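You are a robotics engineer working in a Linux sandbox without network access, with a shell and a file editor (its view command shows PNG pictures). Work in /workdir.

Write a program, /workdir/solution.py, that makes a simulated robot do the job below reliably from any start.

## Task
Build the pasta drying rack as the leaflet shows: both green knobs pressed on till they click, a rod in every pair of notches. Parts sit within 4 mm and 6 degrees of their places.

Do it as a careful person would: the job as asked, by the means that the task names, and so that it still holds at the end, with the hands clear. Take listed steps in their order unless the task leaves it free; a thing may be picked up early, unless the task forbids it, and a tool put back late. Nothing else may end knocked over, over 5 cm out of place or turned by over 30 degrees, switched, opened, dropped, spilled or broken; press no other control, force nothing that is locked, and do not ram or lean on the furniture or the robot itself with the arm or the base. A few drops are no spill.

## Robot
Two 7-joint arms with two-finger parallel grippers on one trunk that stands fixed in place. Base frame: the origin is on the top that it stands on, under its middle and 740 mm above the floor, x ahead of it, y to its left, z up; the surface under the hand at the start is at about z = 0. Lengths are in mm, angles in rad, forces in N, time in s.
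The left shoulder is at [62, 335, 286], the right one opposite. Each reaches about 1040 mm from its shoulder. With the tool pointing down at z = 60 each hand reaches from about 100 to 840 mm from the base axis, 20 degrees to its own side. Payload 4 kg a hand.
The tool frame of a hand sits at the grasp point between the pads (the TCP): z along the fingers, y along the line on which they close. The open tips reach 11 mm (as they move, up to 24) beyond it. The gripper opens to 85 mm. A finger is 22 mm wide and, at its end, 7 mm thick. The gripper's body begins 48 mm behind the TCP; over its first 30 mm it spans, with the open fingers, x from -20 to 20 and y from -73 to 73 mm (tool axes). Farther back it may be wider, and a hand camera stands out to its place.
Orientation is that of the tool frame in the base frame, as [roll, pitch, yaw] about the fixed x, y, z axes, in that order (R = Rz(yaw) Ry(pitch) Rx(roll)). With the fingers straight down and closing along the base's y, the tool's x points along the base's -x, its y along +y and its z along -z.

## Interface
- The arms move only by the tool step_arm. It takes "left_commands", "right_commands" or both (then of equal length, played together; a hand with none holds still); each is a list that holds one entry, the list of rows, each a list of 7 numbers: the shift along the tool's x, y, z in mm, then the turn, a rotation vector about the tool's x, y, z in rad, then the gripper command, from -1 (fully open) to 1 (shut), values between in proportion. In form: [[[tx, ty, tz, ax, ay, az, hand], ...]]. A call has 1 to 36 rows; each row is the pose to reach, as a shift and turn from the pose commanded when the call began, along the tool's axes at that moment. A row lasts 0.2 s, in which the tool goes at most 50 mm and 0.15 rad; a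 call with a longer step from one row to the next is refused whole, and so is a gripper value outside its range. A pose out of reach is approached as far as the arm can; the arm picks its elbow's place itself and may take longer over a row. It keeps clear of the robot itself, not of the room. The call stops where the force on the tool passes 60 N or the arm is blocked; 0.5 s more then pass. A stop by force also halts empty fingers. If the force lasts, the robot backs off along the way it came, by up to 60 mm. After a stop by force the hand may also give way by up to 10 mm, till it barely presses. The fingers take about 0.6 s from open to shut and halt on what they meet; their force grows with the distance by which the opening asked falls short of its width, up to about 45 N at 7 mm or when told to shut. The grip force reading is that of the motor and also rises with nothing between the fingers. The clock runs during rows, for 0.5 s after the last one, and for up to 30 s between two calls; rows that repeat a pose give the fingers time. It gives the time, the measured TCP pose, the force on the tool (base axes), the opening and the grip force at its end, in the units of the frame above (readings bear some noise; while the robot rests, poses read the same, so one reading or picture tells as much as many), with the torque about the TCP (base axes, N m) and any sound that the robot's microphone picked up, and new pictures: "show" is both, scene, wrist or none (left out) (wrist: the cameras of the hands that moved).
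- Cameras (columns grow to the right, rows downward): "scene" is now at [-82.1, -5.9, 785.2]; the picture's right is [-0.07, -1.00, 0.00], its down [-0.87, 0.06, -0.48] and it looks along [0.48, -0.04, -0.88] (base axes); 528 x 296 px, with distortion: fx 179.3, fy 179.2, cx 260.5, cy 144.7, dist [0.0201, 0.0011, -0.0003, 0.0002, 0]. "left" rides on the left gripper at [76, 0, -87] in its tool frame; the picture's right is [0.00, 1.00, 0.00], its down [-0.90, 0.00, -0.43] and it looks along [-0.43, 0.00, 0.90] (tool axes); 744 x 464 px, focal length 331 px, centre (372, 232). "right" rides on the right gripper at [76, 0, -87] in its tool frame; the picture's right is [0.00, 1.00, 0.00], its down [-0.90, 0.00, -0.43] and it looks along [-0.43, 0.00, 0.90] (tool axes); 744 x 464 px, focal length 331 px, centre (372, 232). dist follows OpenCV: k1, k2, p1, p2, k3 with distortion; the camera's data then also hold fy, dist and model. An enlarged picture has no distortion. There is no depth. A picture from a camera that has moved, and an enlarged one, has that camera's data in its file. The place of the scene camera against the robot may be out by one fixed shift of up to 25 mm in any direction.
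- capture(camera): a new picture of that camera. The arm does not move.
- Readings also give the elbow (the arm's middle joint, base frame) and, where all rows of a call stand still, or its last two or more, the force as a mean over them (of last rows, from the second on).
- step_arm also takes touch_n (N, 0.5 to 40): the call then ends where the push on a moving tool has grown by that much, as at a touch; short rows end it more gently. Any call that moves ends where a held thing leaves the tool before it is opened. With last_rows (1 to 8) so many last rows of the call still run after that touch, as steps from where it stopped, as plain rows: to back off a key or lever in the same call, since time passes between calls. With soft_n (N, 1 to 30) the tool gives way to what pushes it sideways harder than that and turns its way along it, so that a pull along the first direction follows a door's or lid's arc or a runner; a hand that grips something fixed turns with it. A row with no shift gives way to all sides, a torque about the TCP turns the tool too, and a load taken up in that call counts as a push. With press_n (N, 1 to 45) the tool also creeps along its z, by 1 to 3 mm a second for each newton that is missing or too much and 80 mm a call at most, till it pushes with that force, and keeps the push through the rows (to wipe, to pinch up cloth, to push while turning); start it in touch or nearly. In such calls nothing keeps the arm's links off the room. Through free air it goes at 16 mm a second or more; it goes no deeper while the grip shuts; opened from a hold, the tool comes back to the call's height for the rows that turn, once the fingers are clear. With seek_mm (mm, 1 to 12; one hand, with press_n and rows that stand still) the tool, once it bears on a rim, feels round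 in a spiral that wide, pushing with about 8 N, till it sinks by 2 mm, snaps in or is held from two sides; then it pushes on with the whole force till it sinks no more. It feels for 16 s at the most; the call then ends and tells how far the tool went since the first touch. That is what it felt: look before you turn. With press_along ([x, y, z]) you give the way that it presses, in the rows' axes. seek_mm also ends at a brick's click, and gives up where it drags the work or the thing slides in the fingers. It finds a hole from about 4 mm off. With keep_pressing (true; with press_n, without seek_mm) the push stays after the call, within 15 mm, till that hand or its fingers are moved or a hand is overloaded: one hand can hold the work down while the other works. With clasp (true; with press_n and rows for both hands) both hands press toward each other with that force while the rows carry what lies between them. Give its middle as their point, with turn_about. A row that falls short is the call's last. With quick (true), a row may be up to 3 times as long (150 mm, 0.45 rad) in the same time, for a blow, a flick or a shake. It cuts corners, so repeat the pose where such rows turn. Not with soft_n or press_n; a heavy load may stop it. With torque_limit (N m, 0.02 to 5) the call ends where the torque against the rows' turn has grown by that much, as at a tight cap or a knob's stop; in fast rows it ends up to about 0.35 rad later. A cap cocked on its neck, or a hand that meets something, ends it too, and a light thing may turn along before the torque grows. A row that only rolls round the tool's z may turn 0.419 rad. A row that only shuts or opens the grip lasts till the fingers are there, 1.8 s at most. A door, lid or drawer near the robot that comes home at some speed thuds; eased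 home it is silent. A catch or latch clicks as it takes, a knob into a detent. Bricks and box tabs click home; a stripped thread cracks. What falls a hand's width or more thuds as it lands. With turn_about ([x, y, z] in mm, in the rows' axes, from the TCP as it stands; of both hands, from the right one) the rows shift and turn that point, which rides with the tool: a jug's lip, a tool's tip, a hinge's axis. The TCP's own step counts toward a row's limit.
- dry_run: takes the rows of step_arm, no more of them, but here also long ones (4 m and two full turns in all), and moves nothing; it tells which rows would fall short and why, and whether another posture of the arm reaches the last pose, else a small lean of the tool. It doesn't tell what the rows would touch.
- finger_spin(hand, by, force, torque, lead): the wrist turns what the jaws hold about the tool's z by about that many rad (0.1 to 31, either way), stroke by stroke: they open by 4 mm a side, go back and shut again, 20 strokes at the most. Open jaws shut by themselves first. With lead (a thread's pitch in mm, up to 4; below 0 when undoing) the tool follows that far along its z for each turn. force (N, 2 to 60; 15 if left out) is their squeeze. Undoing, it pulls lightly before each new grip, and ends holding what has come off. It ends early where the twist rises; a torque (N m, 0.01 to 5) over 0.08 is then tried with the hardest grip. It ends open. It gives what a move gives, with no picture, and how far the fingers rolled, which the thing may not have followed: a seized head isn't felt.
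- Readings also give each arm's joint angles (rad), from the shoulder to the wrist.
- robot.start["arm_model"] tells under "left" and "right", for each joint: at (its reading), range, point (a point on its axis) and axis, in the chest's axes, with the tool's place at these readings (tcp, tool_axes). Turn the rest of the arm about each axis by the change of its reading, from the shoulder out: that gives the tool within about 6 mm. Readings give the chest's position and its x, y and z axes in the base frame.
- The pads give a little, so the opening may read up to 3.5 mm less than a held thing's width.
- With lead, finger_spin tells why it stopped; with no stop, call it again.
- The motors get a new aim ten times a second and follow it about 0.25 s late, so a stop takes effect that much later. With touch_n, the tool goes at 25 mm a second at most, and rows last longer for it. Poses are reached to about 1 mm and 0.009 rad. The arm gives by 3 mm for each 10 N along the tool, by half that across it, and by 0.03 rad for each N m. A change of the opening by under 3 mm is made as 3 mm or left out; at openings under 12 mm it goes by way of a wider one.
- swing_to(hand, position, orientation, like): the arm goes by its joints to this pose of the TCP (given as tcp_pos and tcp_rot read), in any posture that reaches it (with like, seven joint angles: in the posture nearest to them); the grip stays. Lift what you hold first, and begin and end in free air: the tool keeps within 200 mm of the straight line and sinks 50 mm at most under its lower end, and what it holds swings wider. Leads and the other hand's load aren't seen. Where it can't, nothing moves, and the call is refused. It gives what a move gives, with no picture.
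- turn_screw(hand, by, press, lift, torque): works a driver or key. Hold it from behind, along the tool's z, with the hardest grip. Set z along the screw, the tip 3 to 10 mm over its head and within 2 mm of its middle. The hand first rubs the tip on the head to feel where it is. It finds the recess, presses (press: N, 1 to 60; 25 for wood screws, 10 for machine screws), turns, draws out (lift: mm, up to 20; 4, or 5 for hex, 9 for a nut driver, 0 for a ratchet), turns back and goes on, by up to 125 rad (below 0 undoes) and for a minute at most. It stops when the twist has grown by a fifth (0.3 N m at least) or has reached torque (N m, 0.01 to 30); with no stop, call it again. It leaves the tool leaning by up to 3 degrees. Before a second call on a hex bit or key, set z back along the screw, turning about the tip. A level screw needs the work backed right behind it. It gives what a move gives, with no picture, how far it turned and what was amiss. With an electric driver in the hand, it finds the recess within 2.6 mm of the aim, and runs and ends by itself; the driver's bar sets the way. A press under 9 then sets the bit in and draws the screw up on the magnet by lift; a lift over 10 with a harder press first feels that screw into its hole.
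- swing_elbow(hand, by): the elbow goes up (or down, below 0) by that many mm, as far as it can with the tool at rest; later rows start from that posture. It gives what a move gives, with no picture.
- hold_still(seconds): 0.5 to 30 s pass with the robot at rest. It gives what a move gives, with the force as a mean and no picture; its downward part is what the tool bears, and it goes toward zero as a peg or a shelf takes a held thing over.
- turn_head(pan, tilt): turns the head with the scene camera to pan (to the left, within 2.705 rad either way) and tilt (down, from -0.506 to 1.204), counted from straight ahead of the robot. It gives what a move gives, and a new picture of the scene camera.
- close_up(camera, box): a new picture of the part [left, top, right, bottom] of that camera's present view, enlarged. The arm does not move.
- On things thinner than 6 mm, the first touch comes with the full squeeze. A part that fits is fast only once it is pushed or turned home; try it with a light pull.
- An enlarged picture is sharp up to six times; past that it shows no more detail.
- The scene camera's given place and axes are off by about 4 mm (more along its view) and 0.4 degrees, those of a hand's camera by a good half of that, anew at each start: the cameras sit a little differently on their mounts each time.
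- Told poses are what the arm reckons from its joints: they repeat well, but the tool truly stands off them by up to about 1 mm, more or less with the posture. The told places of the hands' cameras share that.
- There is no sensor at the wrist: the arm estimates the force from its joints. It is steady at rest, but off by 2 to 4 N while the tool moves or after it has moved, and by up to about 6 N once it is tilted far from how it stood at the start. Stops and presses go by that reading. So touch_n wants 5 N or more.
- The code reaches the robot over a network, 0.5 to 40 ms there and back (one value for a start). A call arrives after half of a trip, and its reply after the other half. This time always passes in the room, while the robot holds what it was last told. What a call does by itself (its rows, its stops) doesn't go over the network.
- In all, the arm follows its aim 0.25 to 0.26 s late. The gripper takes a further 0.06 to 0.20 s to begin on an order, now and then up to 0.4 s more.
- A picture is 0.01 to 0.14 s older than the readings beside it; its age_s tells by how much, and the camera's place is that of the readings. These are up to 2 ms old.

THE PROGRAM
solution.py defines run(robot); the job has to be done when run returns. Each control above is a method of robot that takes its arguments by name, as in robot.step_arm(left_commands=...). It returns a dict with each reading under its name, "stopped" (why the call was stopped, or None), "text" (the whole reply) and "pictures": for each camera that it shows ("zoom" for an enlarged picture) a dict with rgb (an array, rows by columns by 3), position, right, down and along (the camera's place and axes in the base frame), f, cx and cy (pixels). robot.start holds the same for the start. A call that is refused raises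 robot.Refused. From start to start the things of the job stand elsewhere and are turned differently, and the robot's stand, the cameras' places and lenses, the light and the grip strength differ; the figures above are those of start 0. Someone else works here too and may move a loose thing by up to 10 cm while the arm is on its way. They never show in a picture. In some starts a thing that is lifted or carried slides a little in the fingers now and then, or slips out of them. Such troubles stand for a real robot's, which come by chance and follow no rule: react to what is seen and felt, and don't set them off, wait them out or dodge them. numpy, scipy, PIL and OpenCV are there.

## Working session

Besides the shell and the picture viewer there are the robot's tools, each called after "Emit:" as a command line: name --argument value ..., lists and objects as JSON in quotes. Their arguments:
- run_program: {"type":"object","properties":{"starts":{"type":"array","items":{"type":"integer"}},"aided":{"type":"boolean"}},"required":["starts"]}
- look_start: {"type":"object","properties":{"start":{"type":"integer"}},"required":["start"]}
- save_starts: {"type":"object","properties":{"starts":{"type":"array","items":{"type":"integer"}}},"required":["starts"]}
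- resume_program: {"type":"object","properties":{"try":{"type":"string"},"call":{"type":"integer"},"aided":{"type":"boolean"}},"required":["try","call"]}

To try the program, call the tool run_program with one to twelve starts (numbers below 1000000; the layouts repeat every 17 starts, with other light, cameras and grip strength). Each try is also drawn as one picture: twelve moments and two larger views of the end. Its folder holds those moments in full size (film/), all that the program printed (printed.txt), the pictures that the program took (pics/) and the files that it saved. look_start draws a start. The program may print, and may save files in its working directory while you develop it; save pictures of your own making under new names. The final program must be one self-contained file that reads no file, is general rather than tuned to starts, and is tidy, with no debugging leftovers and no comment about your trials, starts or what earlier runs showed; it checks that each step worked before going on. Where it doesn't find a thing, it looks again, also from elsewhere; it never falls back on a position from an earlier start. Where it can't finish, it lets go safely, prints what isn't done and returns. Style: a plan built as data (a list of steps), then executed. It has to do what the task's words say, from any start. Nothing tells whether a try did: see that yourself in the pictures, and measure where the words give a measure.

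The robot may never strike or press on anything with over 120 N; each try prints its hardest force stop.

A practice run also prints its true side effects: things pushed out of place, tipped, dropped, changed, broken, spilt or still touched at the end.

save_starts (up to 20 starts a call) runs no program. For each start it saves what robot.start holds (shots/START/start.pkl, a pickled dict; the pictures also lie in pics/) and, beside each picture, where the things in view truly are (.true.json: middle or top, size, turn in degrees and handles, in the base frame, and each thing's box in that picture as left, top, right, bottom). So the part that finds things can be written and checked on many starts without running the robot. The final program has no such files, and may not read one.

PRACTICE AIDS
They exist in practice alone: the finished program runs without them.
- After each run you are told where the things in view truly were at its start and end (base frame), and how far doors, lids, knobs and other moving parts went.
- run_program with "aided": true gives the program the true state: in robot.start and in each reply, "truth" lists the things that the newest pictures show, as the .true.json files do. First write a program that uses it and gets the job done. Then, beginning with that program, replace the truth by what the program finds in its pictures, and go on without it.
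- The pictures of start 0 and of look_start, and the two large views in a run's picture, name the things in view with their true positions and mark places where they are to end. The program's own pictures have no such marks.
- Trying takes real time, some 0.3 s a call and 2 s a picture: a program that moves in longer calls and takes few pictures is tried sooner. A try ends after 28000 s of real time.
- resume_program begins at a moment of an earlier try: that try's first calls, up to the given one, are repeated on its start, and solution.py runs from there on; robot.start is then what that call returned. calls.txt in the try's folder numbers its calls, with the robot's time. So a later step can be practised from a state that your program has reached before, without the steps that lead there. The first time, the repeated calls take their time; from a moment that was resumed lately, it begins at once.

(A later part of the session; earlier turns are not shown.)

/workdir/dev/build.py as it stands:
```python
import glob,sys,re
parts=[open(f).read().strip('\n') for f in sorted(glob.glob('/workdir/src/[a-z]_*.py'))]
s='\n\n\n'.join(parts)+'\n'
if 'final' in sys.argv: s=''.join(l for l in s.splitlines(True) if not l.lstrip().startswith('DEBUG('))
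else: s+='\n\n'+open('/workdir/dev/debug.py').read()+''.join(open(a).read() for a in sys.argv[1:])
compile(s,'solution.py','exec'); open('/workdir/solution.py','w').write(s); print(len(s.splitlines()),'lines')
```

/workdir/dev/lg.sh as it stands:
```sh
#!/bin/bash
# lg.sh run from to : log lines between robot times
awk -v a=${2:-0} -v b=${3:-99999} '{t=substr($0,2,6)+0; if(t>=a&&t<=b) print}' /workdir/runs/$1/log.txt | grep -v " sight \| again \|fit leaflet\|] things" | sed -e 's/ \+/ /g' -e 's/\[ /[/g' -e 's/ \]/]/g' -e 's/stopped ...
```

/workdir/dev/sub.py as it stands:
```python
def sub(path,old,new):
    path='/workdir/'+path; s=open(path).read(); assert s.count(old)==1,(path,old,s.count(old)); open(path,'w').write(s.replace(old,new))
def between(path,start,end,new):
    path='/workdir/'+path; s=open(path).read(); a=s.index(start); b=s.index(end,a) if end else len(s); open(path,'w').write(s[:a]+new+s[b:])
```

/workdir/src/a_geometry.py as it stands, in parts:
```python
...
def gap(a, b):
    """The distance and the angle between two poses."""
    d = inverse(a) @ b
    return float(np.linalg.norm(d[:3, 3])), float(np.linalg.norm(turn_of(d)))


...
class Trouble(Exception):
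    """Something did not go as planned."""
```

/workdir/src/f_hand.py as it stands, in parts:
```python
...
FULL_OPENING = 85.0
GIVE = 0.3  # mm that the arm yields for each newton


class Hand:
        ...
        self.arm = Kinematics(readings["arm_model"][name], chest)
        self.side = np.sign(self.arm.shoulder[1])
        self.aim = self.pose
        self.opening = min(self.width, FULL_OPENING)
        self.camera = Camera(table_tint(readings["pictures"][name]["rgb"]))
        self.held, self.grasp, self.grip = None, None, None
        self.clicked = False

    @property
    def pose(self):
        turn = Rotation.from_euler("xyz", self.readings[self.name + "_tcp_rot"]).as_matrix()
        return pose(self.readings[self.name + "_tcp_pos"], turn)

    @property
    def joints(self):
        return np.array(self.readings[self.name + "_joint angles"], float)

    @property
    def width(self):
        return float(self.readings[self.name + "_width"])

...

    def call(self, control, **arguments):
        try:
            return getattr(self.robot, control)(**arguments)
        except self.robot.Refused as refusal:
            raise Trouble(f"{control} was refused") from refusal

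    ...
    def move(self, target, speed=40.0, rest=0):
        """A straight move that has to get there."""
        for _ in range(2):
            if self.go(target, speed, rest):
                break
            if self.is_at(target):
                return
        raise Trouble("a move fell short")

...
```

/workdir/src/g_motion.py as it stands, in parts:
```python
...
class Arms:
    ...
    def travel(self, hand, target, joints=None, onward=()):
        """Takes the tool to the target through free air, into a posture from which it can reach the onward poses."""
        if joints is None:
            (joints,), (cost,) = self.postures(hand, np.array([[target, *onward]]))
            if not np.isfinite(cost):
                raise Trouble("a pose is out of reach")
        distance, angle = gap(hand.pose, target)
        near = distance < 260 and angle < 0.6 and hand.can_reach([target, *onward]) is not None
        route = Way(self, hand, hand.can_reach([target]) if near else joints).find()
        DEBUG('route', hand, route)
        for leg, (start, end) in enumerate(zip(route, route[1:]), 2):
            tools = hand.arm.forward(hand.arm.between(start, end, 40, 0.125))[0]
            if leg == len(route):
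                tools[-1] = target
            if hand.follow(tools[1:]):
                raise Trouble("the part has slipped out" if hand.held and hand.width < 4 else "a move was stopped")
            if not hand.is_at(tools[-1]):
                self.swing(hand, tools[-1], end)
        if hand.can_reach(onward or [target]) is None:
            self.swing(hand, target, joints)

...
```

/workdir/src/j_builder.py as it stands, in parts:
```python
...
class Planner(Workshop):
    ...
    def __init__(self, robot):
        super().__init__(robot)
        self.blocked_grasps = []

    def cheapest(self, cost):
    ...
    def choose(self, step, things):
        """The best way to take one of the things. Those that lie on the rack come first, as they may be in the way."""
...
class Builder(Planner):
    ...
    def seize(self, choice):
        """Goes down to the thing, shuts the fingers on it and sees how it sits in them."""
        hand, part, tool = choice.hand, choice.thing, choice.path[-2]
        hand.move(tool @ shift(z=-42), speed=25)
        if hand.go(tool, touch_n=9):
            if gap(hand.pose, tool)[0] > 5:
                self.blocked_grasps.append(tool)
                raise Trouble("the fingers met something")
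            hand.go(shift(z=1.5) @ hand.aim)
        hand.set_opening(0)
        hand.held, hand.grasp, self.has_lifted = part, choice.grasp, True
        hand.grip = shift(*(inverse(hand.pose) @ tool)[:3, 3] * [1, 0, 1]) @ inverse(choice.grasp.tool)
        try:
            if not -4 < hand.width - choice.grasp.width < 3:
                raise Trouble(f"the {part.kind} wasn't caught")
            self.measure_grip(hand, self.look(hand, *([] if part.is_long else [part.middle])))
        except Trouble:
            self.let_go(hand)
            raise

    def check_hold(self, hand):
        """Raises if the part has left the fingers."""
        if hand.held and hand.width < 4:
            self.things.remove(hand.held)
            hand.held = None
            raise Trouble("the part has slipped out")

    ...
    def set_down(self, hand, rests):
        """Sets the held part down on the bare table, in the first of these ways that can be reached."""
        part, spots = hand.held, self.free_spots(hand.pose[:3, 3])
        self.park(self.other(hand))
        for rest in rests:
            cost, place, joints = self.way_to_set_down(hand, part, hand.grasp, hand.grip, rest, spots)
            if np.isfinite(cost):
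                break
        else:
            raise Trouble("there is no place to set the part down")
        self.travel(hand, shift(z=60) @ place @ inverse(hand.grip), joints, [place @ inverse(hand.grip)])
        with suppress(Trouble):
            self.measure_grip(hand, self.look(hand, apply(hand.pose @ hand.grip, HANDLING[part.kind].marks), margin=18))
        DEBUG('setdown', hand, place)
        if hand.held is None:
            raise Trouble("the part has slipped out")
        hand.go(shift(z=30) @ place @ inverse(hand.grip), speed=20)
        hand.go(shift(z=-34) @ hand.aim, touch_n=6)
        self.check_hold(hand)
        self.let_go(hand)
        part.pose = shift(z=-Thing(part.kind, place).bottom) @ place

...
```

```bash
cd /workdir && bash dev/lg.sh 025_start79 260 400 260 | grep -v "inspect \(post\|arm\|tie\)"; echo; bash dev/lg.sh 025_start89 380 520 260 | grep -v "inspect \(arm\|tie\)"; echo; bash dev/lg.sh 025_start84 590 720 260 | grep -v "inspect \(post\|arm\|tie\)"
```

```text
[261.3] fit held arm (1) [318.3 -153.3 306.5] rpy[-0.1 -0.2 -168.7] sup 0.99 fill 0.95 found 673 miss 13 len 359 #17 moved [0. -0. -0.1] rpy[0. -0.1 0.] grip [57.9 0.2 28.2] rpy[-180. -0.2 -180.]
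[263.9] fit held arm (1) [331.7 -218.6 283.1] rpy[-0. -0.1 -168.7] sup 0.98 fill 0.95 found 689 miss 11 len 362 #18 moved [-0. 0. 0.] rpy[-0. -0.1 0.] grip [57.9 0.2 28.2] rpy[180. -0.1 -180.]
[263.9] fit mate post [325.5 -185.8 21.7] rpy[-0. -0.1 101.] sup 0.99 fill 0.60 found 1585 miss 42 len 745 #19 moved [1.3 -0.3 0.3] rpy[0. -0.1 -0.3]
[271.6] insert arm 1 short 0.6 rel [-1.3 -0.5 0.6] rpy[-0.1 0.5 -0.1] F [-0.1 -1.8 7.6]
[276.5] STEP arm 2 cpu 54
[276.5] choice left cost 6.0 thing [181. 353. 13.] grasp (92, 13) lean 0.35 tool [194.1 450.2 28.7] rpy[180. -20.4 -97.8] setdown False q [-1.57 0.55 -0.91 2.16 0.24 0.91 2.21]
[289.1] fit examine arm [179.7 353.5 -0.] rpy[0.1 -0.3 81.8] sup 0.99 fill 0.90 found 1372 miss 26 len 721 #21 moved [0.3 1. -0.4] rpy[0.1 -0.7 -0.3]
[293.7] reply left [193.9 455.4 43.] rpy[179.8 -19.8 -98.3] w 36.0 F [-0.6 0.5 1.3] ["touch
[293.7] TROUBLE Trouble('the fingers met something') ['carry_out:2145', 'seize:1988']
[369.5] fit inspect knob 1 [324.8 -185.9 259.7] rpy[-0. -0.2 101.4] sup 0.31 fill 0.00 found 116 miss 256 len 373 #27 moved [0.1 0.3 -0.4] rpy[-0. -0.2 0.]
[369.5] fit inspect knob 2 [283.2 18.8 259.7] rpy[-0. 0. 101.3] sup 0.18 fill 0.00 found 70 miss 286 len 356 #28 moved [0. 1. -0.4] rpy[-0. 0. 0.]
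[369.5] STEP arm 2 cpu 117
[369.5] choice left cost 5.9 thing [143. 392. 12.] grasp (92, 13) lean 0.35 tool [159.3 488.3 27.8] rpy[180. -20.1 -99.5] setdown False q [-1.68 0.56 -0.89 2.13 0.29 0.97 2.34]

[389.1] fit examine knob [384.4 153.4 6.9] rpy[-0.1 -0. -2.6] sup 0.99 fill 1.00 found 345 miss 5 len 350 #35 moved [1.3 0.8 -1.1] rpy[-0.1 -0. 2.]
[395.9] fit held knob (1) [382.8 152.6 7.] rpy[0.6 0.4 -62.8] sup 0.99 fill 0.94 found 132 miss 1 len 133 #36 moved [0.1 0.9 0.3] rpy[0.8 0.3 -0.] grip [-0.1 0.9 30.4] rpy[-179.2 -0.3 -180.]
[397.3] route right [[383.0, 152.0, 73.0], [302.0, 178.0, 360.0], [312.0, -197.0, 339.0]]
[405.0] fit held knob (1) [311.4 -196.9 309.7] rpy[-0.8 0.3 -100.8] sup 0.99 fill 0.76 found 133 miss 2 len 135 #37 moved [-0.1 -0.1 0.2] rpy[-0.4 0.2 -0.] grip [0. 0.8 30.2] rpy[-179.6 -0.5 -180.]
[407.3] fit held knob (1) [322.1 -138.3 299.5] rpy[-0.2 0.1 -100.9] sup 1.00 fill 0.76 found 170 miss 0 len 170 #38 moved [0.2 0. -0.3] rpy[0.1 0.1 -0.] grip [-0.1 0.8 30.5] rpy[-179.5 -0.6 -179.9]
[407.3] fit mate post [324.5 -138.6 23.4] rpy[0.1 0.5 79.4] sup 0.97 fill 0.99 found 274 miss 34 len 189 #39 moved [0. -0. 0.9] rpy[0.3 0.4 0.1]
[414.5] reply right [325.7 -135.3 299.8] rpy[-179.3 0.6 79.2] w 24.8 F [1.3 -1.2 -1.2] ["touch
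[414.5] insert knob 1 short 7.3 rel [-0.7 0.5 7.3] rpy[-0.2 0. -0.2] F [1.3 -1.2 -1.2]
[417.5] fit held knob (1) [311.7 -201.6 306.1] rpy[-0.3 -6.6 -100.8] sup 0.90 fill 0.72 found 116 miss 16 len 132 #40 moved [6.6 -0.2 -4.1] rpy[-0. -6.7 0.1] grip [-6.7 0.7 34.7] rpy[-179.5 6. -179.9]
[419.6] fit held knob (1) [314.2 -193.2 315.8] rpy[-0.7 -8.3 -100.5] sup 0.98 fill 0.72 found 124 miss 3 len 127 #41 moved [-2.2 0.1 5.7] rpy[-0.4 -8.2 0.1] grip [-4. 0.7 29.2] rpy[-180. 14.3 180.]
[421.8] fit held knob (1) [314.3 -195.5 310.8] rpy[0.2 -0.3 -100.4] sup 1.00 fill 0.84 found 127 miss 0 len 127 #42 moved [-0. 0. 0.1] rpy[0.1 -0.1 -0.] grip [-3.9 0.7 29.2] rpy[-179.8 14.4 -180.]
[424.0] fit held knob (1) [324.9 -136.4 300.7] rpy[-0.2 0.1 -100.5] sup 1.00 fill 0.77 found 162 miss 0 len 162 #43 moved [-0. -0. 0.] rpy[-0.1 -0. 0.] grip [-3.9 0.7 29.1] rpy[-179.9 14.5 180.]
[424.0] fit mate post [324.3 -138.6 23.] rpy[0.2 0.1 79.6] sup 0.79 fill 0.17 found 152 miss 39 len 104 #44 moved [-0. 0.1 -0.5] rpy[0. -0.5 0.1]
[424.0] TROUBLE Trouble("the post isn't where it was") ['carry_out:2152', 'insert:2072', 'sight:2056', 'measure_mates:2038']
[429.5] route right [[325.0, -140.0, 391.0], [253.0, -4.0, 416.0], [133.0, 137.0, 246.0], [153.0, 102.0, 89.0]]
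[438.3] fit held knob (1) [154.1 104.4 60.6] rpy[0. -0.2 -120.1] sup 1.00 fill 0.63 found 127 miss 0 len 127 #45 moved [0.1 -0. -0.1] rpy[-0.1 -0. 0.] grip [-4. 0.7 29.2] rpy[180. 14.5 180.]
[438.3] setdown [155. 105. 0.] rpy[0. 0. -120.]
[441.5] reply right [152.5 102. 28.9] rpy[180. -14.2 60.] w 24.8 F [1.1 -1.2 2.3] ["touch
[444.4] route right [[145.0, 89.0, 87.0], [167.0, 20.0, 200.0], [228.0, -22.0, 361.0], [130.0, -670.0, 400.0]]

[594.5] fit inspect rod 4 [285.3 319.6 244.] rpy[0. 0.1 5.1] sup 0.84 fill 1.00 found 362 miss 74 len 435 #75 moved [-1.7 -0. -0.8] rpy[0. 0.1 0.3]
[594.5] STEP rod 5 cpu 94
[594.5] choice left cost 5.8 thing [274. -49. 29.] grasp (-50, 0) lean 0.0 tool [274.1 -98.8 42.5] rpy[180. -1.1 -90.4] setdown False q [1.2 0.51 0. 1.73 -0.01 0.88 0.39]
[594.5] route left [[337.0, 324.0, 346.0], [233.0, 3.0, 271.0], [224.0, -96.0, 147.0]]
[603.3] fit examine rod [274.5 -49.3 26.6] rpy[0. 0.4 89.5] sup 0.95 fill 0.86 found 750 miss 44 len 794 #76 moved [-0.2 -0. -2.6] rpy[0. -0.7 -0.1]
[610.3] fit held rod (1) [274.7 -49.5 28.] rpy[-0.1 0. 89.6] sup 0.99 fill 0.98 found 171 miss 2 len 173 #77 moved [-0.2 -0.2 1.3] rpy[0. -0.6 -0.1] grip [-49.1 -0.2 10.9] rpy[-180. 0.6 -179.9]
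[613.1] route left [[274.0, -99.0, 125.0], [287.0, -124.0, 128.0], [162.0, 123.0, 322.0]]
[618.6] fit held rod (14) [140.3 121.4 251.5] rpy[-0.2 69.9 -175.3] sup 1.00 fill 0.99 found 86 miss 0 len 86 #78 moved [-27.5 0.1 -57.5] rpy[0. 69.6 0.1] grip [-22.3 0. 68.8] rpy[-180. -69. 179.9]
[618.6] TROUBLE Trouble("the seat can't be reached with this grip") ['carry_out:2152', 'insert:2072', 'sight:2045']
[626.8] route left [[161.0, 124.0, 381.0], [311.0, -16.0, 362.0], [332.0, -156.0, 212.0], [259.0, -291.0, 131.0]]
[635.5] fit held rod (1) [225.1 -350.4 108.9] rpy[0.2 17.1 -119.7] sup 0.95 fill 1.00 found 148 miss 19 len 167 #79 moved [-0.6 0.1 1.2] rpy[0. -0.5 0.] grip [-23.1 0.1 67.7] rpy[-180. -68.5 179.9]
[635.5] setdown [225. -350. 45.8] rpy[-0. 17.4 -120.]
[704.5] fit inspect knob 1 [188.9 236.5 260.7] rpy[-0. 0.3 4.5] sup 0.87 fill 0.85 found 306 miss 52 len 358 #85 moved [1.1 -0.3 0.8] rpy[-0. 0.3 -0.4]
[704.5] fit inspect knob 2 [398.2 253.7 260.] rpy[0.1 0.2 4.8] sup 0.96 fill 0.94 found 347 miss 13 len 361 #86 moved [-0.2 -0.8 0.5] rpy[0.1 0.2 -0.1]
[704.5] fit inspect rod 1 [296.2 204.7 245.] rpy[0.1 -0.1 4.8] sup 0.75 fill 0.90 found 1323 miss 340 len 1663 #87 moved [-1.2 -0.7 0.1] rpy[0.1 -0.1 -0.]
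[704.5] fit inspect rod 2 [290.2 284.9 243.3] rpy[-0. 0. 4.8] sup 0.88 fill 0.95 found 1413 miss 146 len 1559 #88 moved [-0.4 -0.4 -1.5] rpy[-0. 0. -0.]
[704.5] fit inspect rod 3 [299.1 170. 244.5] rpy[0. -0. 4.9] sup 0.83 fill 0.99 found 1495 miss 335 len 1830 #89 moved [-1.3 -0.5 -0.4] rpy[0. -0. 0.1]
[704.5] fit inspect rod 4 [284.7 319.6 243.3] rpy[-0. -0. 5.1] sup 0.88 fill 0.99 found 1609 miss 212 len 1820 #90 moved [-3. -0.3 -1.5] rpy[-0. -0. 0.3]
[704.5] fit inspect rod 5 [281.9 132.8 246.2] rpy[0. 0.6 5.4] sup 0.20 fill 0.08 found 376 miss 1482 len 1858 #91 moved [-21.5 -1.2 1.3] rpy[0. 0.6 0.5]
[704.5] fit inspect rod 6 [265.8 354.6 244.4] rpy[0. -0.4 4.4] sup 0.13 fill 0.00 found 177 miss 1345 len 1522 #92 moved [-18.8 1.2 -0.4] rpy[0. -0.4 -0.5]
[704.5] STEP rod 4 cpu 123
[704.5] choice left cost 9.0 thing [285. 320. 243.] grasp (-50, 0) lean 0.0 tool [334.5 324.1 255.6] rpy[180. -0. 5.1] setdown False q [-0.16 -0.09 0. 1.77 -0. 1.46 0.08]
```

```bash
cd /workdir && bash dev/lg.sh 025_start78 800 960 260 | grep -v "inspect \(post\|arm\|tie\|rod\)"; ls runs/025_start78/o042.jpg
```

```text
[820.5] fit inspect knob 1 [374. -74.4 260.3] rpy[0.4 1. 179.] sup 0.87 fill 0.85 found 327 miss 54 len 381 #88 moved [0.3 -0.3 -0.1] rpy[0.4 1. -0.1]
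[820.5] fit inspect knob 2 [165.5 -71.7 260.6] rpy[-0. -0. 179.1] sup 0.22 fill 0.00 found 79 miss 277 len 355 #89 moved [-0.4 -0.3 0.1] rpy[-0. -0. -0.]
[820.5] STEP knob 2 cpu 199
[820.5] choice left cost 10.9 thing [454. 94. 12.] grasp (0, 0) lean 0 tool [450.5 98.9 32.1] rpy[171.1 14.8 89.4] setdown True q [0.42 0.33 -0. 2.24 -0.49 0.36 -1.56]
[820.5] route left [[400.0, 90.0, 370.0], [427.0, 167.0, 259.0], [385.0, 124.0, 125.0]]
[861.0] fit examine knob [441.8 93.1 9.3] rpy[-0. 81.4 2.2] sup 0.96 fill 0.58 found 393 miss 26 len 389 #96 moved [1. -0.2 0.8] rpy[-0.5 -0. 0.1]
[865.4] reply left [449.5 98.9 35.7] rpy[171.4 15. 90.] w 38.8 F [-2.4 -2.2 2.4] ["touch
[868.6] fit held knob (1) [441.4 91.5 7.7] rpy[-78.9 -15.2 -90.] sup 0.97 fill 0.41 found 110 miss 5 len 115 #97 moved [1.1 2.1 0.5] rpy[2.4 0.1 -0.2] grip [1. -12.5 29.2] rpy[92.4 0.2 -179.9]
[869.9] route left [[449.0, 99.0, 72.0], [361.0, 384.0, 183.0], [329.0, 459.0, 100.0]]
[875.4] fit held knob (1) [330.4 468.3 70.8] rpy[-81.3 0.3 -180.] sup 0.98 fill 0.70 found 111 miss 3 len 115 #98 moved [-0.5 -1.1 -0.2] rpy[0.1 0.1 0.1] grip [1.5 -12.8 28.1] rpy[92.5 0.1 -179.8]
[875.4] setdown [330. 467.9 9.8] rpy[-81.4 0. 180.]
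[878.5] reply left [328.1 457.6 38.5] rpy[173.8 -0.4 0.1] w 26.0 F [-1.3 -0.4 2.7] ["touch
[881.4] STEP knob 2 cpu 203
[881.4] choice left cost 6.3 thing [330. 455. 12.] grasp (-2.6, 18) lean -0.61 tool [330. 438.2 26.7] rpy[-180. -46.4 90.] setdown True q [1.22 0.73 0.7 2.39 0.37 0.65 -2.47]
[881.4] route left [[329.0, 464.0, 98.0], [324.0, 398.0, 156.0], [280.0, 362.0, 99.0]]
[891.3] fit examine knob [328.4 470.1 9.5] rpy[-81.3 0. -179.1] sup 0.97 fill 0.88 found 368 miss 14 len 382 #99 moved [1.6 -0.1 -2.3] rpy[0. -0.9 0.1]
[898.1] fit held knob (1) [329.5 469.7 11.1] rpy[1. 79.3 -88.5] sup 0.97 fill 0.68 found 136 miss 6 len 142 #100 moved [-1.4 0.5 1.2] rpy[0.5 -2. 0.3] grip [8.5 0.5 31.2] rpy[-179.3 -33. 179.6]
[899.3] route left [[329.0, 441.0, 62.0], [363.0, 460.0, 133.0], [475.0, 464.0, 91.0]]
[906.3] fit held knob (1) [469.4 454.7 59.] rpy[0.3 -4.1 -119.3] sup 0.95 fill 0.62 found 132 miss 10 len 142 #101 moved [1.5 0.2 -0.3] rpy[0.6 -4.2 0.4] grip [7.4 0.7 32.3] rpy[-178.5 -28.8 179.2]
[906.3] setdown [470. 455. 0.] rpy[0. 0. -120.]
[909.6] reply left [474.3 463.7 31.3] rpy[-178.6 28.9 60.2] w 24.5 F [-3.9 -1.1 -0.1] ["touch
[912.4] STEP knob 2 cpu 205
[912.4] choice left cost 3.4 thing [470. 455. 13.] grasp (0, 20) lean 0.0 tool [470. 455. 30.3] rpy[180. 0. 90.] setdown False q [-0.34 0.4 0. 1.98 -0. 0.76 -1.23]
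[918.9] fit examine knob [469.5 456.6 -1.6] rpy[0. -0. -116.6] sup 0.99 fill 0.75 found 345 miss 6 len 351 #102 moved [-1.1 -1.2 -1.6] rpy[0. -0. 3.4]
[926.5] fit held knob (1) [470.2 457. -0.8] rpy[-0. 0.5 -56.4] sup 0.98 fill 0.72 found 117 miss 2 len 120 #103 moved [0. 0.1 0.7] rpy[0. 0.5 -0.] grip [-0. 0.1 30.6] rpy[-180. -0.5 -180.]
[927.7] route left [[470.0, 456.0, 64.0], [367.0, 223.0, 210.0], [136.0, -20.0, 339.0]]
[935.5] fit held knob (1) [134.4 -18.5 308.] rpy[-0. 0.3 119.] sup 1.00 fill 0.54 found 130 miss 0 len 130 #104 moved [0.1 0. -0.1] rpy[-0. 0.3 0.] grip [-0.1 0.1 30.7] rpy[-180. -0.8 -180.]
[937.6] fit held knob (1) [163.9 -71.6 298.6] rpy[0.3 0.2 119.1] sup 1.00 fill 0.54 found 161 miss 0 len 161 #105 moved [-0.2 0.1 0.3] rpy[0.2 0.1 0.] grip [0. 0.2 30.4] rpy[-179.8 -0.9 180.]
[937.6] fit mate post [164.2 -71.7 22.] rpy[-0.2 -0.2 170.9] sup 0.88 fill 0.95 found 326 miss 88 len 238 #106 moved [0.6 0.3 0.1] rpy[-0.1 -0.1 1.1]
[942.3] reply left [165. -73.8 291.1] rpy[-179.7 0.8 -61.] w 24.5 F [-0.6 0.3 0.1] ["touch
[942.3] insert knob 2 short 0.2 rel [-0.8 0.5 0.2] rpy[-0.1 0.1 -0.2] F [-0.6 0.3 0.1]
[944.4] reply left [164.9 -74.7 289.9] rpy[-179.5 0.3 -61.] w 24.5 F [-0.6 0.7 17.3] ['heard: snap']
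[951.0] fit inspect knob 2 [164.7 -72.3 259.9] rpy[-0.3 -0.1 179.4] sup 0.99 fill 0.91 found 136 miss 2 len 139 #107 moved [0.1 -0.2 -0.6] rpy[-0.3 -0.1 0.3]
[951.0] STEP rod 1 cpu 207
[951.0] choice right cost 5.5 thing [375. -391. 25.] grasp (-50, 0) lean 0.0 tool [379.8 -341.4 37.] rpy[-180. -0. 84.] setdown False q [-0.05 0.37 0. 2.01 -0. 0.77 1.52]
runs/025_start78/o042.jpg
```

View /workdir/runs/025_start78/o042.jpg

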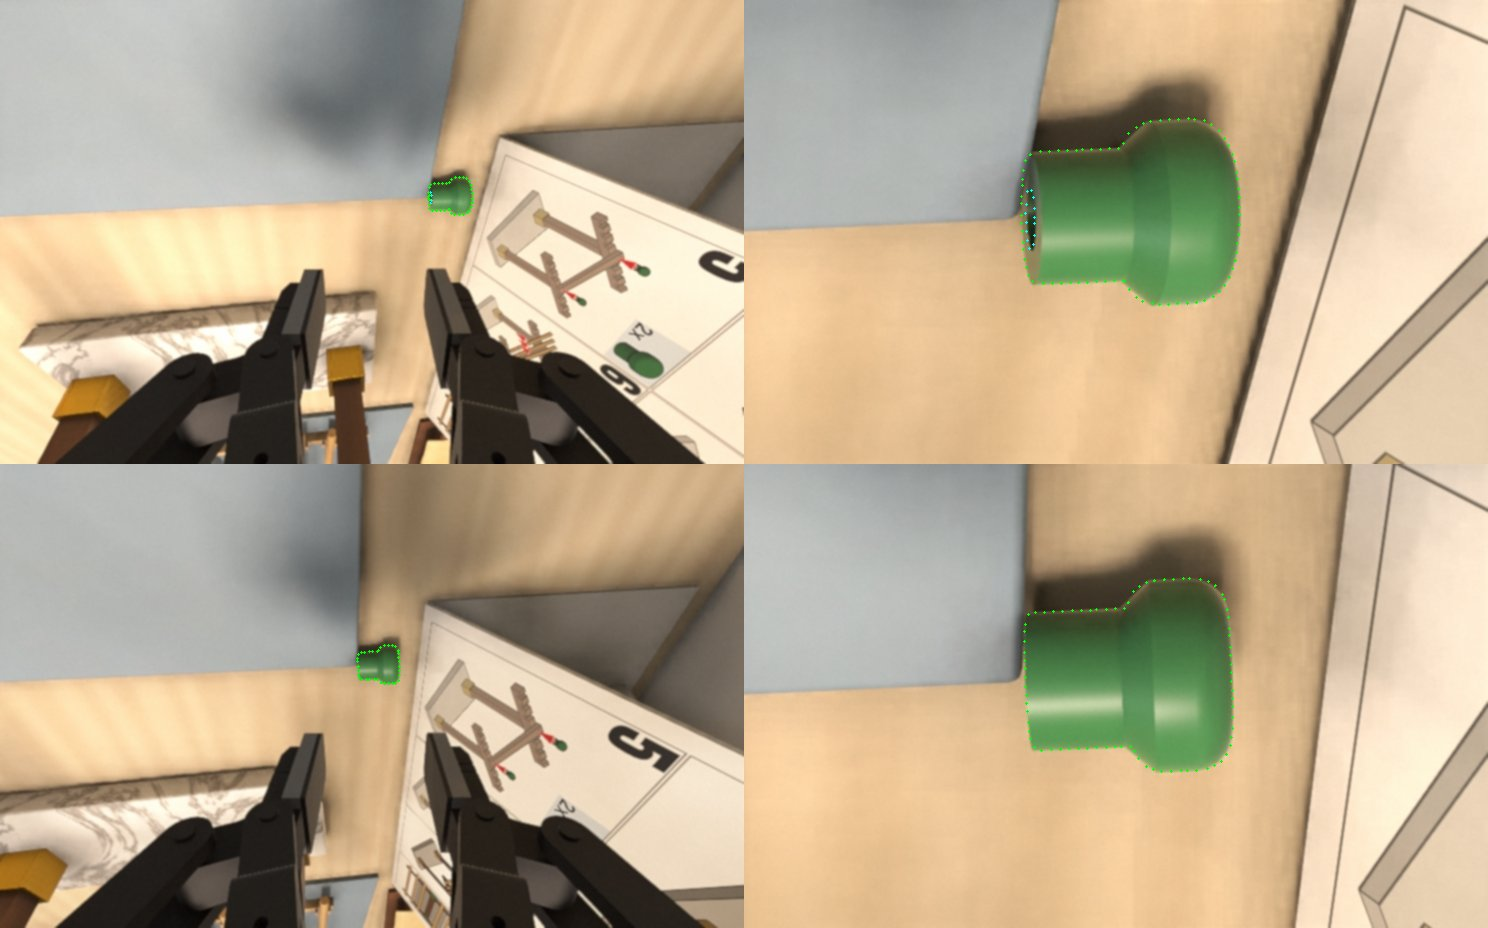

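```bash
cd /workdir && cat > /tmp/ed3.py <<'EOF'
exec(open('/workdir/dev/sub.py').read())
sub('src/j_builder.py','''        self.blocked_grasps = []
        raise Trouble(f"no {step.kind} is seen''','''        if self.blocked_grasps:
            self.blocked_grasps = []
            return self.choose(step, things)
        raise Trouble(f"no {step.kind} is seen''')
sub('src/j_builder.py','if gap(hand.pose, tool)[0] > 5:','if gap(hand.pose, tool)[0] > 7:')
sub('src/f_hand.py','''    def call(self, control, **arguments):''','''    @property
    def has_lost_hold(self):
        return self.held is not None and self.width < 4

    def call(self, control, **arguments):''')
sub('src/f_hand.py','''        raise Trouble("a move fell short")''','''        raise Trouble(SLIPPED if self.has_lost_hold else "a move fell short")''')
sub('src/f_hand.py','''GIVE = 0.3  # mm that the arm yields for each newton
''','''GIVE = 0.3  # mm that the arm yields for each newton
SLIPPED = "the part has slipped out"
''')
sub('src/g_motion.py','''Trouble("the part has slipped out" if hand.held and hand.width < 4 else "a move was stopped")''','''Trouble(SLIPPED if hand.has_lost_hold else "a move was stopped")''')
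sub('src/j_builder.py','''        if hand.held and hand.width < 4:
            self.things.remove(hand.held)
            hand.held = None
            raise Trouble("the part has slipped out")''','''        if hand.has_lost_hold:
            self.things.remove(hand.held)
            hand.held = None
            raise Trouble(SLIPPED)''')
sub('src/j_builder.py','''        if hand.held is None:
            raise Trouble("the part has slipped out")''','''        if hand.held is None:
            raise Trouble(SLIPPED)''')
EOF
python3 /tmp/ed3.py; cat dev/drops.py; bash dev/lg.sh 025_start81 225 1000 200 | grep -v "inspect \|route\|fit held\|fit mate"
```

```text
# practice only: opens the fingers on purpose while carrying
_D={'plan':None,'t0':None,'step':None}
_seize=Builder.seize; _carry=Builder.carry_out; _play=Hand.play; _insert=Builder.insert
def _carry_out(self,step):
    if _D['plan'] is None:
        seed=int(abs(sum(self.hands[0].readings['arm_model']['left']['at'])+sum(self.hands[1].readings['arm_model']['right']['at']))*1e4+self.hands[0].camera.table.sum()*1e5); r=np.random.default_rng(seed)
        names=[s.name for s in PLAN]
        _D['plan']={names[i]:r.uniform(0.5,_DROP[1]) for i in r.choice(_DROP[2],_DROP[0],replace=False)}
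        _log('DROP plan',_D['plan'])
    _D['step']=step.name; _D['t0']=None
    try: return _carry(self,step)
    finally: _D['t0']=None
def _insert2(self,hand,step):
    _D['t0']=_D['plan'].get(step.name)
    try: return _insert(self,hand,step)
    finally: _D['t0']=None
def _play2(self,rows,aim,**options):
    if self.held and _D['t0'] is not None and not options:
        if len(rows)*0.2>_D['t0']:
            k=int(_D['t0']/0.2); _D['t0']=None; del _D['plan'][_D['step']]
            rows=[list(r) for r in rows[:k+3]]; rows+=[list(rows[-1]) for _ in range(k+3-len(rows))]
            for r in rows[k:]: r[6]=1-2*(self.width+8)/85
            _play(self,rows,None); self.aim=self.pose; _log('DROPPED',_D['step'],_show(self.pose))
            _play(self,[self.row(self.aim)]*4,self.aim)
            return 'left the tool'
        _D['t0']-=len(rows)*0.2
    return _play(self,rows,aim,**options)
Builder.carry_out=_carry_out; Builder.insert=_insert2; Hand.play=_play2
_DROP=[3,4.5,list(range(13))]
_CUT[:]=[12,2600]
[235.2] fit examine arm [305. 249.1 8.1] rpy[0.1 -0.1 87.9] sup 0.98 fill 0.81 found 1402 miss 48 len 717 #15 moved [-0.9 -1.5 -0.5] rpy[0. 0. -0.]
[244.3] TROUBLE Trouble("the arm wasn't caught") ['carry_out:2145', 'seize:1995']
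[335.0] STEP arm 1 cpu 126
[335.0] choice right cost 0.9 thing [244. 296. 23.] grasp (57, 13) lean 0 tool [241.1 238.6 38.] rpy[-180. -0.1 87.5] setdown False q [1.18 0.85 0. 1.08 -0. 1.21 0.35]
[383.3] fit examine arm [244.4 295. 8.5] rpy[0. -0.5 87.3] sup 0.97 fill 0.83 found 1415 miss 43 len 718 #23 moved [-0.6 -0.8 -1.1] rpy[0. -0.3 -0.1]
[396.3] reply right [285.8 -9.7 333.2] rpy[179.9 0.3 109.2] w 0.0 F [-2.3 1. 0.6] ['heard: thud', 'stopped in row 4 (right hand): the held thing left the tool; the commanded pose is now the measured o
[396.3] TROUBLE Trouble('the part has slipped out') ['carry_out:2152', 'insert:2072', 'sight:2048', 'travel:1393']
[482.1] STEP arm 1 cpu 205
[482.1] choice right cost 3.8 thing [119. 117. 14.] grasp (0, 13) lean 0.0 tool [119.3 117.4 29.8] rpy[-180. -0.2 85.] setdown False q [1.33 0.54 0. 1.74 -0. 0.86 0.16]
[528.4] fit examine arm [120.7 116.5 0.5] rpy[0.1 -0.3 85.] sup 0.99 fill 0.92 found 1627 miss 24 len 809 #32 moved [-0.8 -1.5 -0.9] rpy[0. -0.1 0.]
[556.1] reply right [350.1 -144.9 251.6] rpy[-179.9 -0.3 0.4] w 22.0 F [-1.1 -0.1 1.] ["touch
[556.1] insert arm 1 short 1.2 rel [-0.5 -0.1 1.2] rpy[-0.1 -0. 0.4] F [-1.1 -0.1 1.]
[560.7] STEP arm 2 cpu 210
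[560.7] choice right cost 3.8 thing [226. 58. 16.] grasp (0, np.float64(4.688752126622816)) lean -0.6 tool [225.5 65.9 34.2] rpy[-180. 32.1 94.9] setdown True q [1.26 1.02 0. 0.94 0.21 1.7 0.37]
[572.0] fit examine arm [241. 57.9 16.] rpy[89.9 2.5 -85.2] sup 0.94 fill 0.90 found 1181 miss 63 len 733 #38 moved [1.1 0. -1.7] rpy[-0. -0.1 -0.2]
[582.9] reply right [227.3 140.9 121.5] rpy[-171.9 16.5 86.7] w 0.0 F [0.3 0.6 1.1] ['stopped in row 5 (right hand): the held thing left the tool; the commanded pose is now the measured one']
[582.9] TROUBLE Trouble('the part has slipped out') ['carry_out:2150', 'set_down:2113', 'travel:1393']
[668.8] STEP arm 2 cpu 284
[668.8] choice right cost 5.4 thing [217. 107. 18.] grasp (0, np.float64(4.688752126622816)) lean -0.6 tool [217.1 115.2 36.2] rpy[-179.9 31.3 87.2] setdown True q [1.25 1.16 0. 0.62 0.15 1.89 0.28]
[716.3] fit examine arm [231.2 105.6 17.] rpy[89.9 3.1 -93.] sup 0.96 fill 0.88 found 1326 miss 94 len 746 #47 moved [1. -0.9 -1.6] rpy[-0. -0.1 -0.]
[732.3] setdown [120. 188. 128.] rpy[90. 90. 0.]
[736.0] reply right [138.1 174.7 136.6] rpy[-179.8 -55.8 179.5] w 26.1 F [-1.7 -0.5 5.1] ["touch
[738.6] STEP arm 2 cpu 292
[738.6] choice left cost 7.4 thing [120. 175. 128.] grasp (0, np.float64(3.4765373112472417)) lean 0.75 tool [120. 159.8 139.] rpy[180. 47. -90.] setdown True q [1.34 0.63 0. 1.65 0.17 1.67 0.18]
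[761.9] fit examine arm [120.1 188.7 128.7] rpy[-144.5 89.9 126.] sup 1.00 fill 0.96 found 1673 miss 85 len 858 #50 moved [-0.7 0.1 -0.7] rpy[-0.5 0.1 -0.1]
[781.9] setdown [260. 490. 0.] rpy[0. 0. 0.]
[785.3] reply left [270.9 490. 26.8] rpy[179.6 -43.1 179.7] w 22.0 F [3.5 -1.4 2.5] ["touch
[788.1] STEP arm 2 cpu 299
[788.1] choice left cost 2.4 thing [260. 490. 13.] grasp (57, 13) lean 0 tool [317. 490. 28.5] rpy[180. 0. 180.] setdown False q [-0.69 0.32 0. 2.13 -0. 0.69 -2.45]
[793.8] fit examine arm [260.3 490.6 0.3] rpy[0. 0.2 -0.2] sup 1.00 fill 0.93 found 1434 miss 43 len 736 #53 moved [0.3 0.6 0.3] rpy[0. 0.2 -0.2]
[825.4] insert arm 2 short -0.6 rel [0.1 -0. -0.6] rpy[-0. 0. 0.2] F [1.4 -1.7 4.1]
[830.2] STEP tie bar cpu 303
[830.2] choice left cost 0.3 thing [382. 279. 13.] grasp (-30, 6) lean 0.0 tool [388.1 249.8 33.6] rpy[-180. 0.1 -77.9] setdown False q [0.18 0.4 0. 1.97 0. 0.77 1.18]
[838.2] fit examine bar [382.8 277.5 7.9] rpy[-0. -0.4 102.] sup 0.99 fill 0.90 found 1064 miss 8 len 834 #59 moved [-1.8 -0.5 0.9] rpy[0. -0.3 -0.1]
[846.5] reply left [388.4 248.4 84.4] rpy[-179.8 0.5 -77.9] w 0.0 F [1.9 -0.5 0.8] ['stopped in row 5 (left hand): the held thing left the tool; the commanded pose is now the measured one']
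[846.5] TROUBLE Trouble('a move fell short') ['carry_out:2148', 'move:1087']
[924.8] STEP tie bar cpu 344
[924.8] choice left cost 0.7 thing [382. 278. 14.] grasp (-30, 6) lean 0.0 tool [387.8 248.4 34.1] rpy[-180. 0.4 -78.4] setdown False q [0.32 0.24 0. 2.23 0.01 0.67 1.04]
[960.7] fit examine bar [382.3 276.6 8.3] rpy[-0.1 -0.1 101.6] sup 1.00 fill 0.95 found 963 miss 47 len 788 #74 moved [-1.5 -0.3 0.8] rpy[-0. 0.3 0.]
[982.7] insert tie bar short -1.9 rel [-0.1 0.5 -1.9] rpy[-0.4 0.2 -0.] F [0.7 -0.5 5.3]
[987.1] STEP knob 1 cpu 347
[987.1] choice left cost 0.9 thing [498. 363. 22.] grasp (0, 20) lean 0.0 tool [498.3 363.4 39.] rpy[-180. 0. -1.2] setdown False q [-0.19 0.51 -0. 1.75 0. 0.88 0.21]
[997.6] fit examine knob [499.3 362.6 8.1] rpy[-0. 0. -8.6] sup 0.96 fill 0.84 found 330 miss 23 len 353 #81 moved [1. -0.8 -0.6] rpy[-0. 0. -7.5]
```

```bash
cd /workdir && python3 dev/build.py dev/drops.py
```

```text
2327 lines
```

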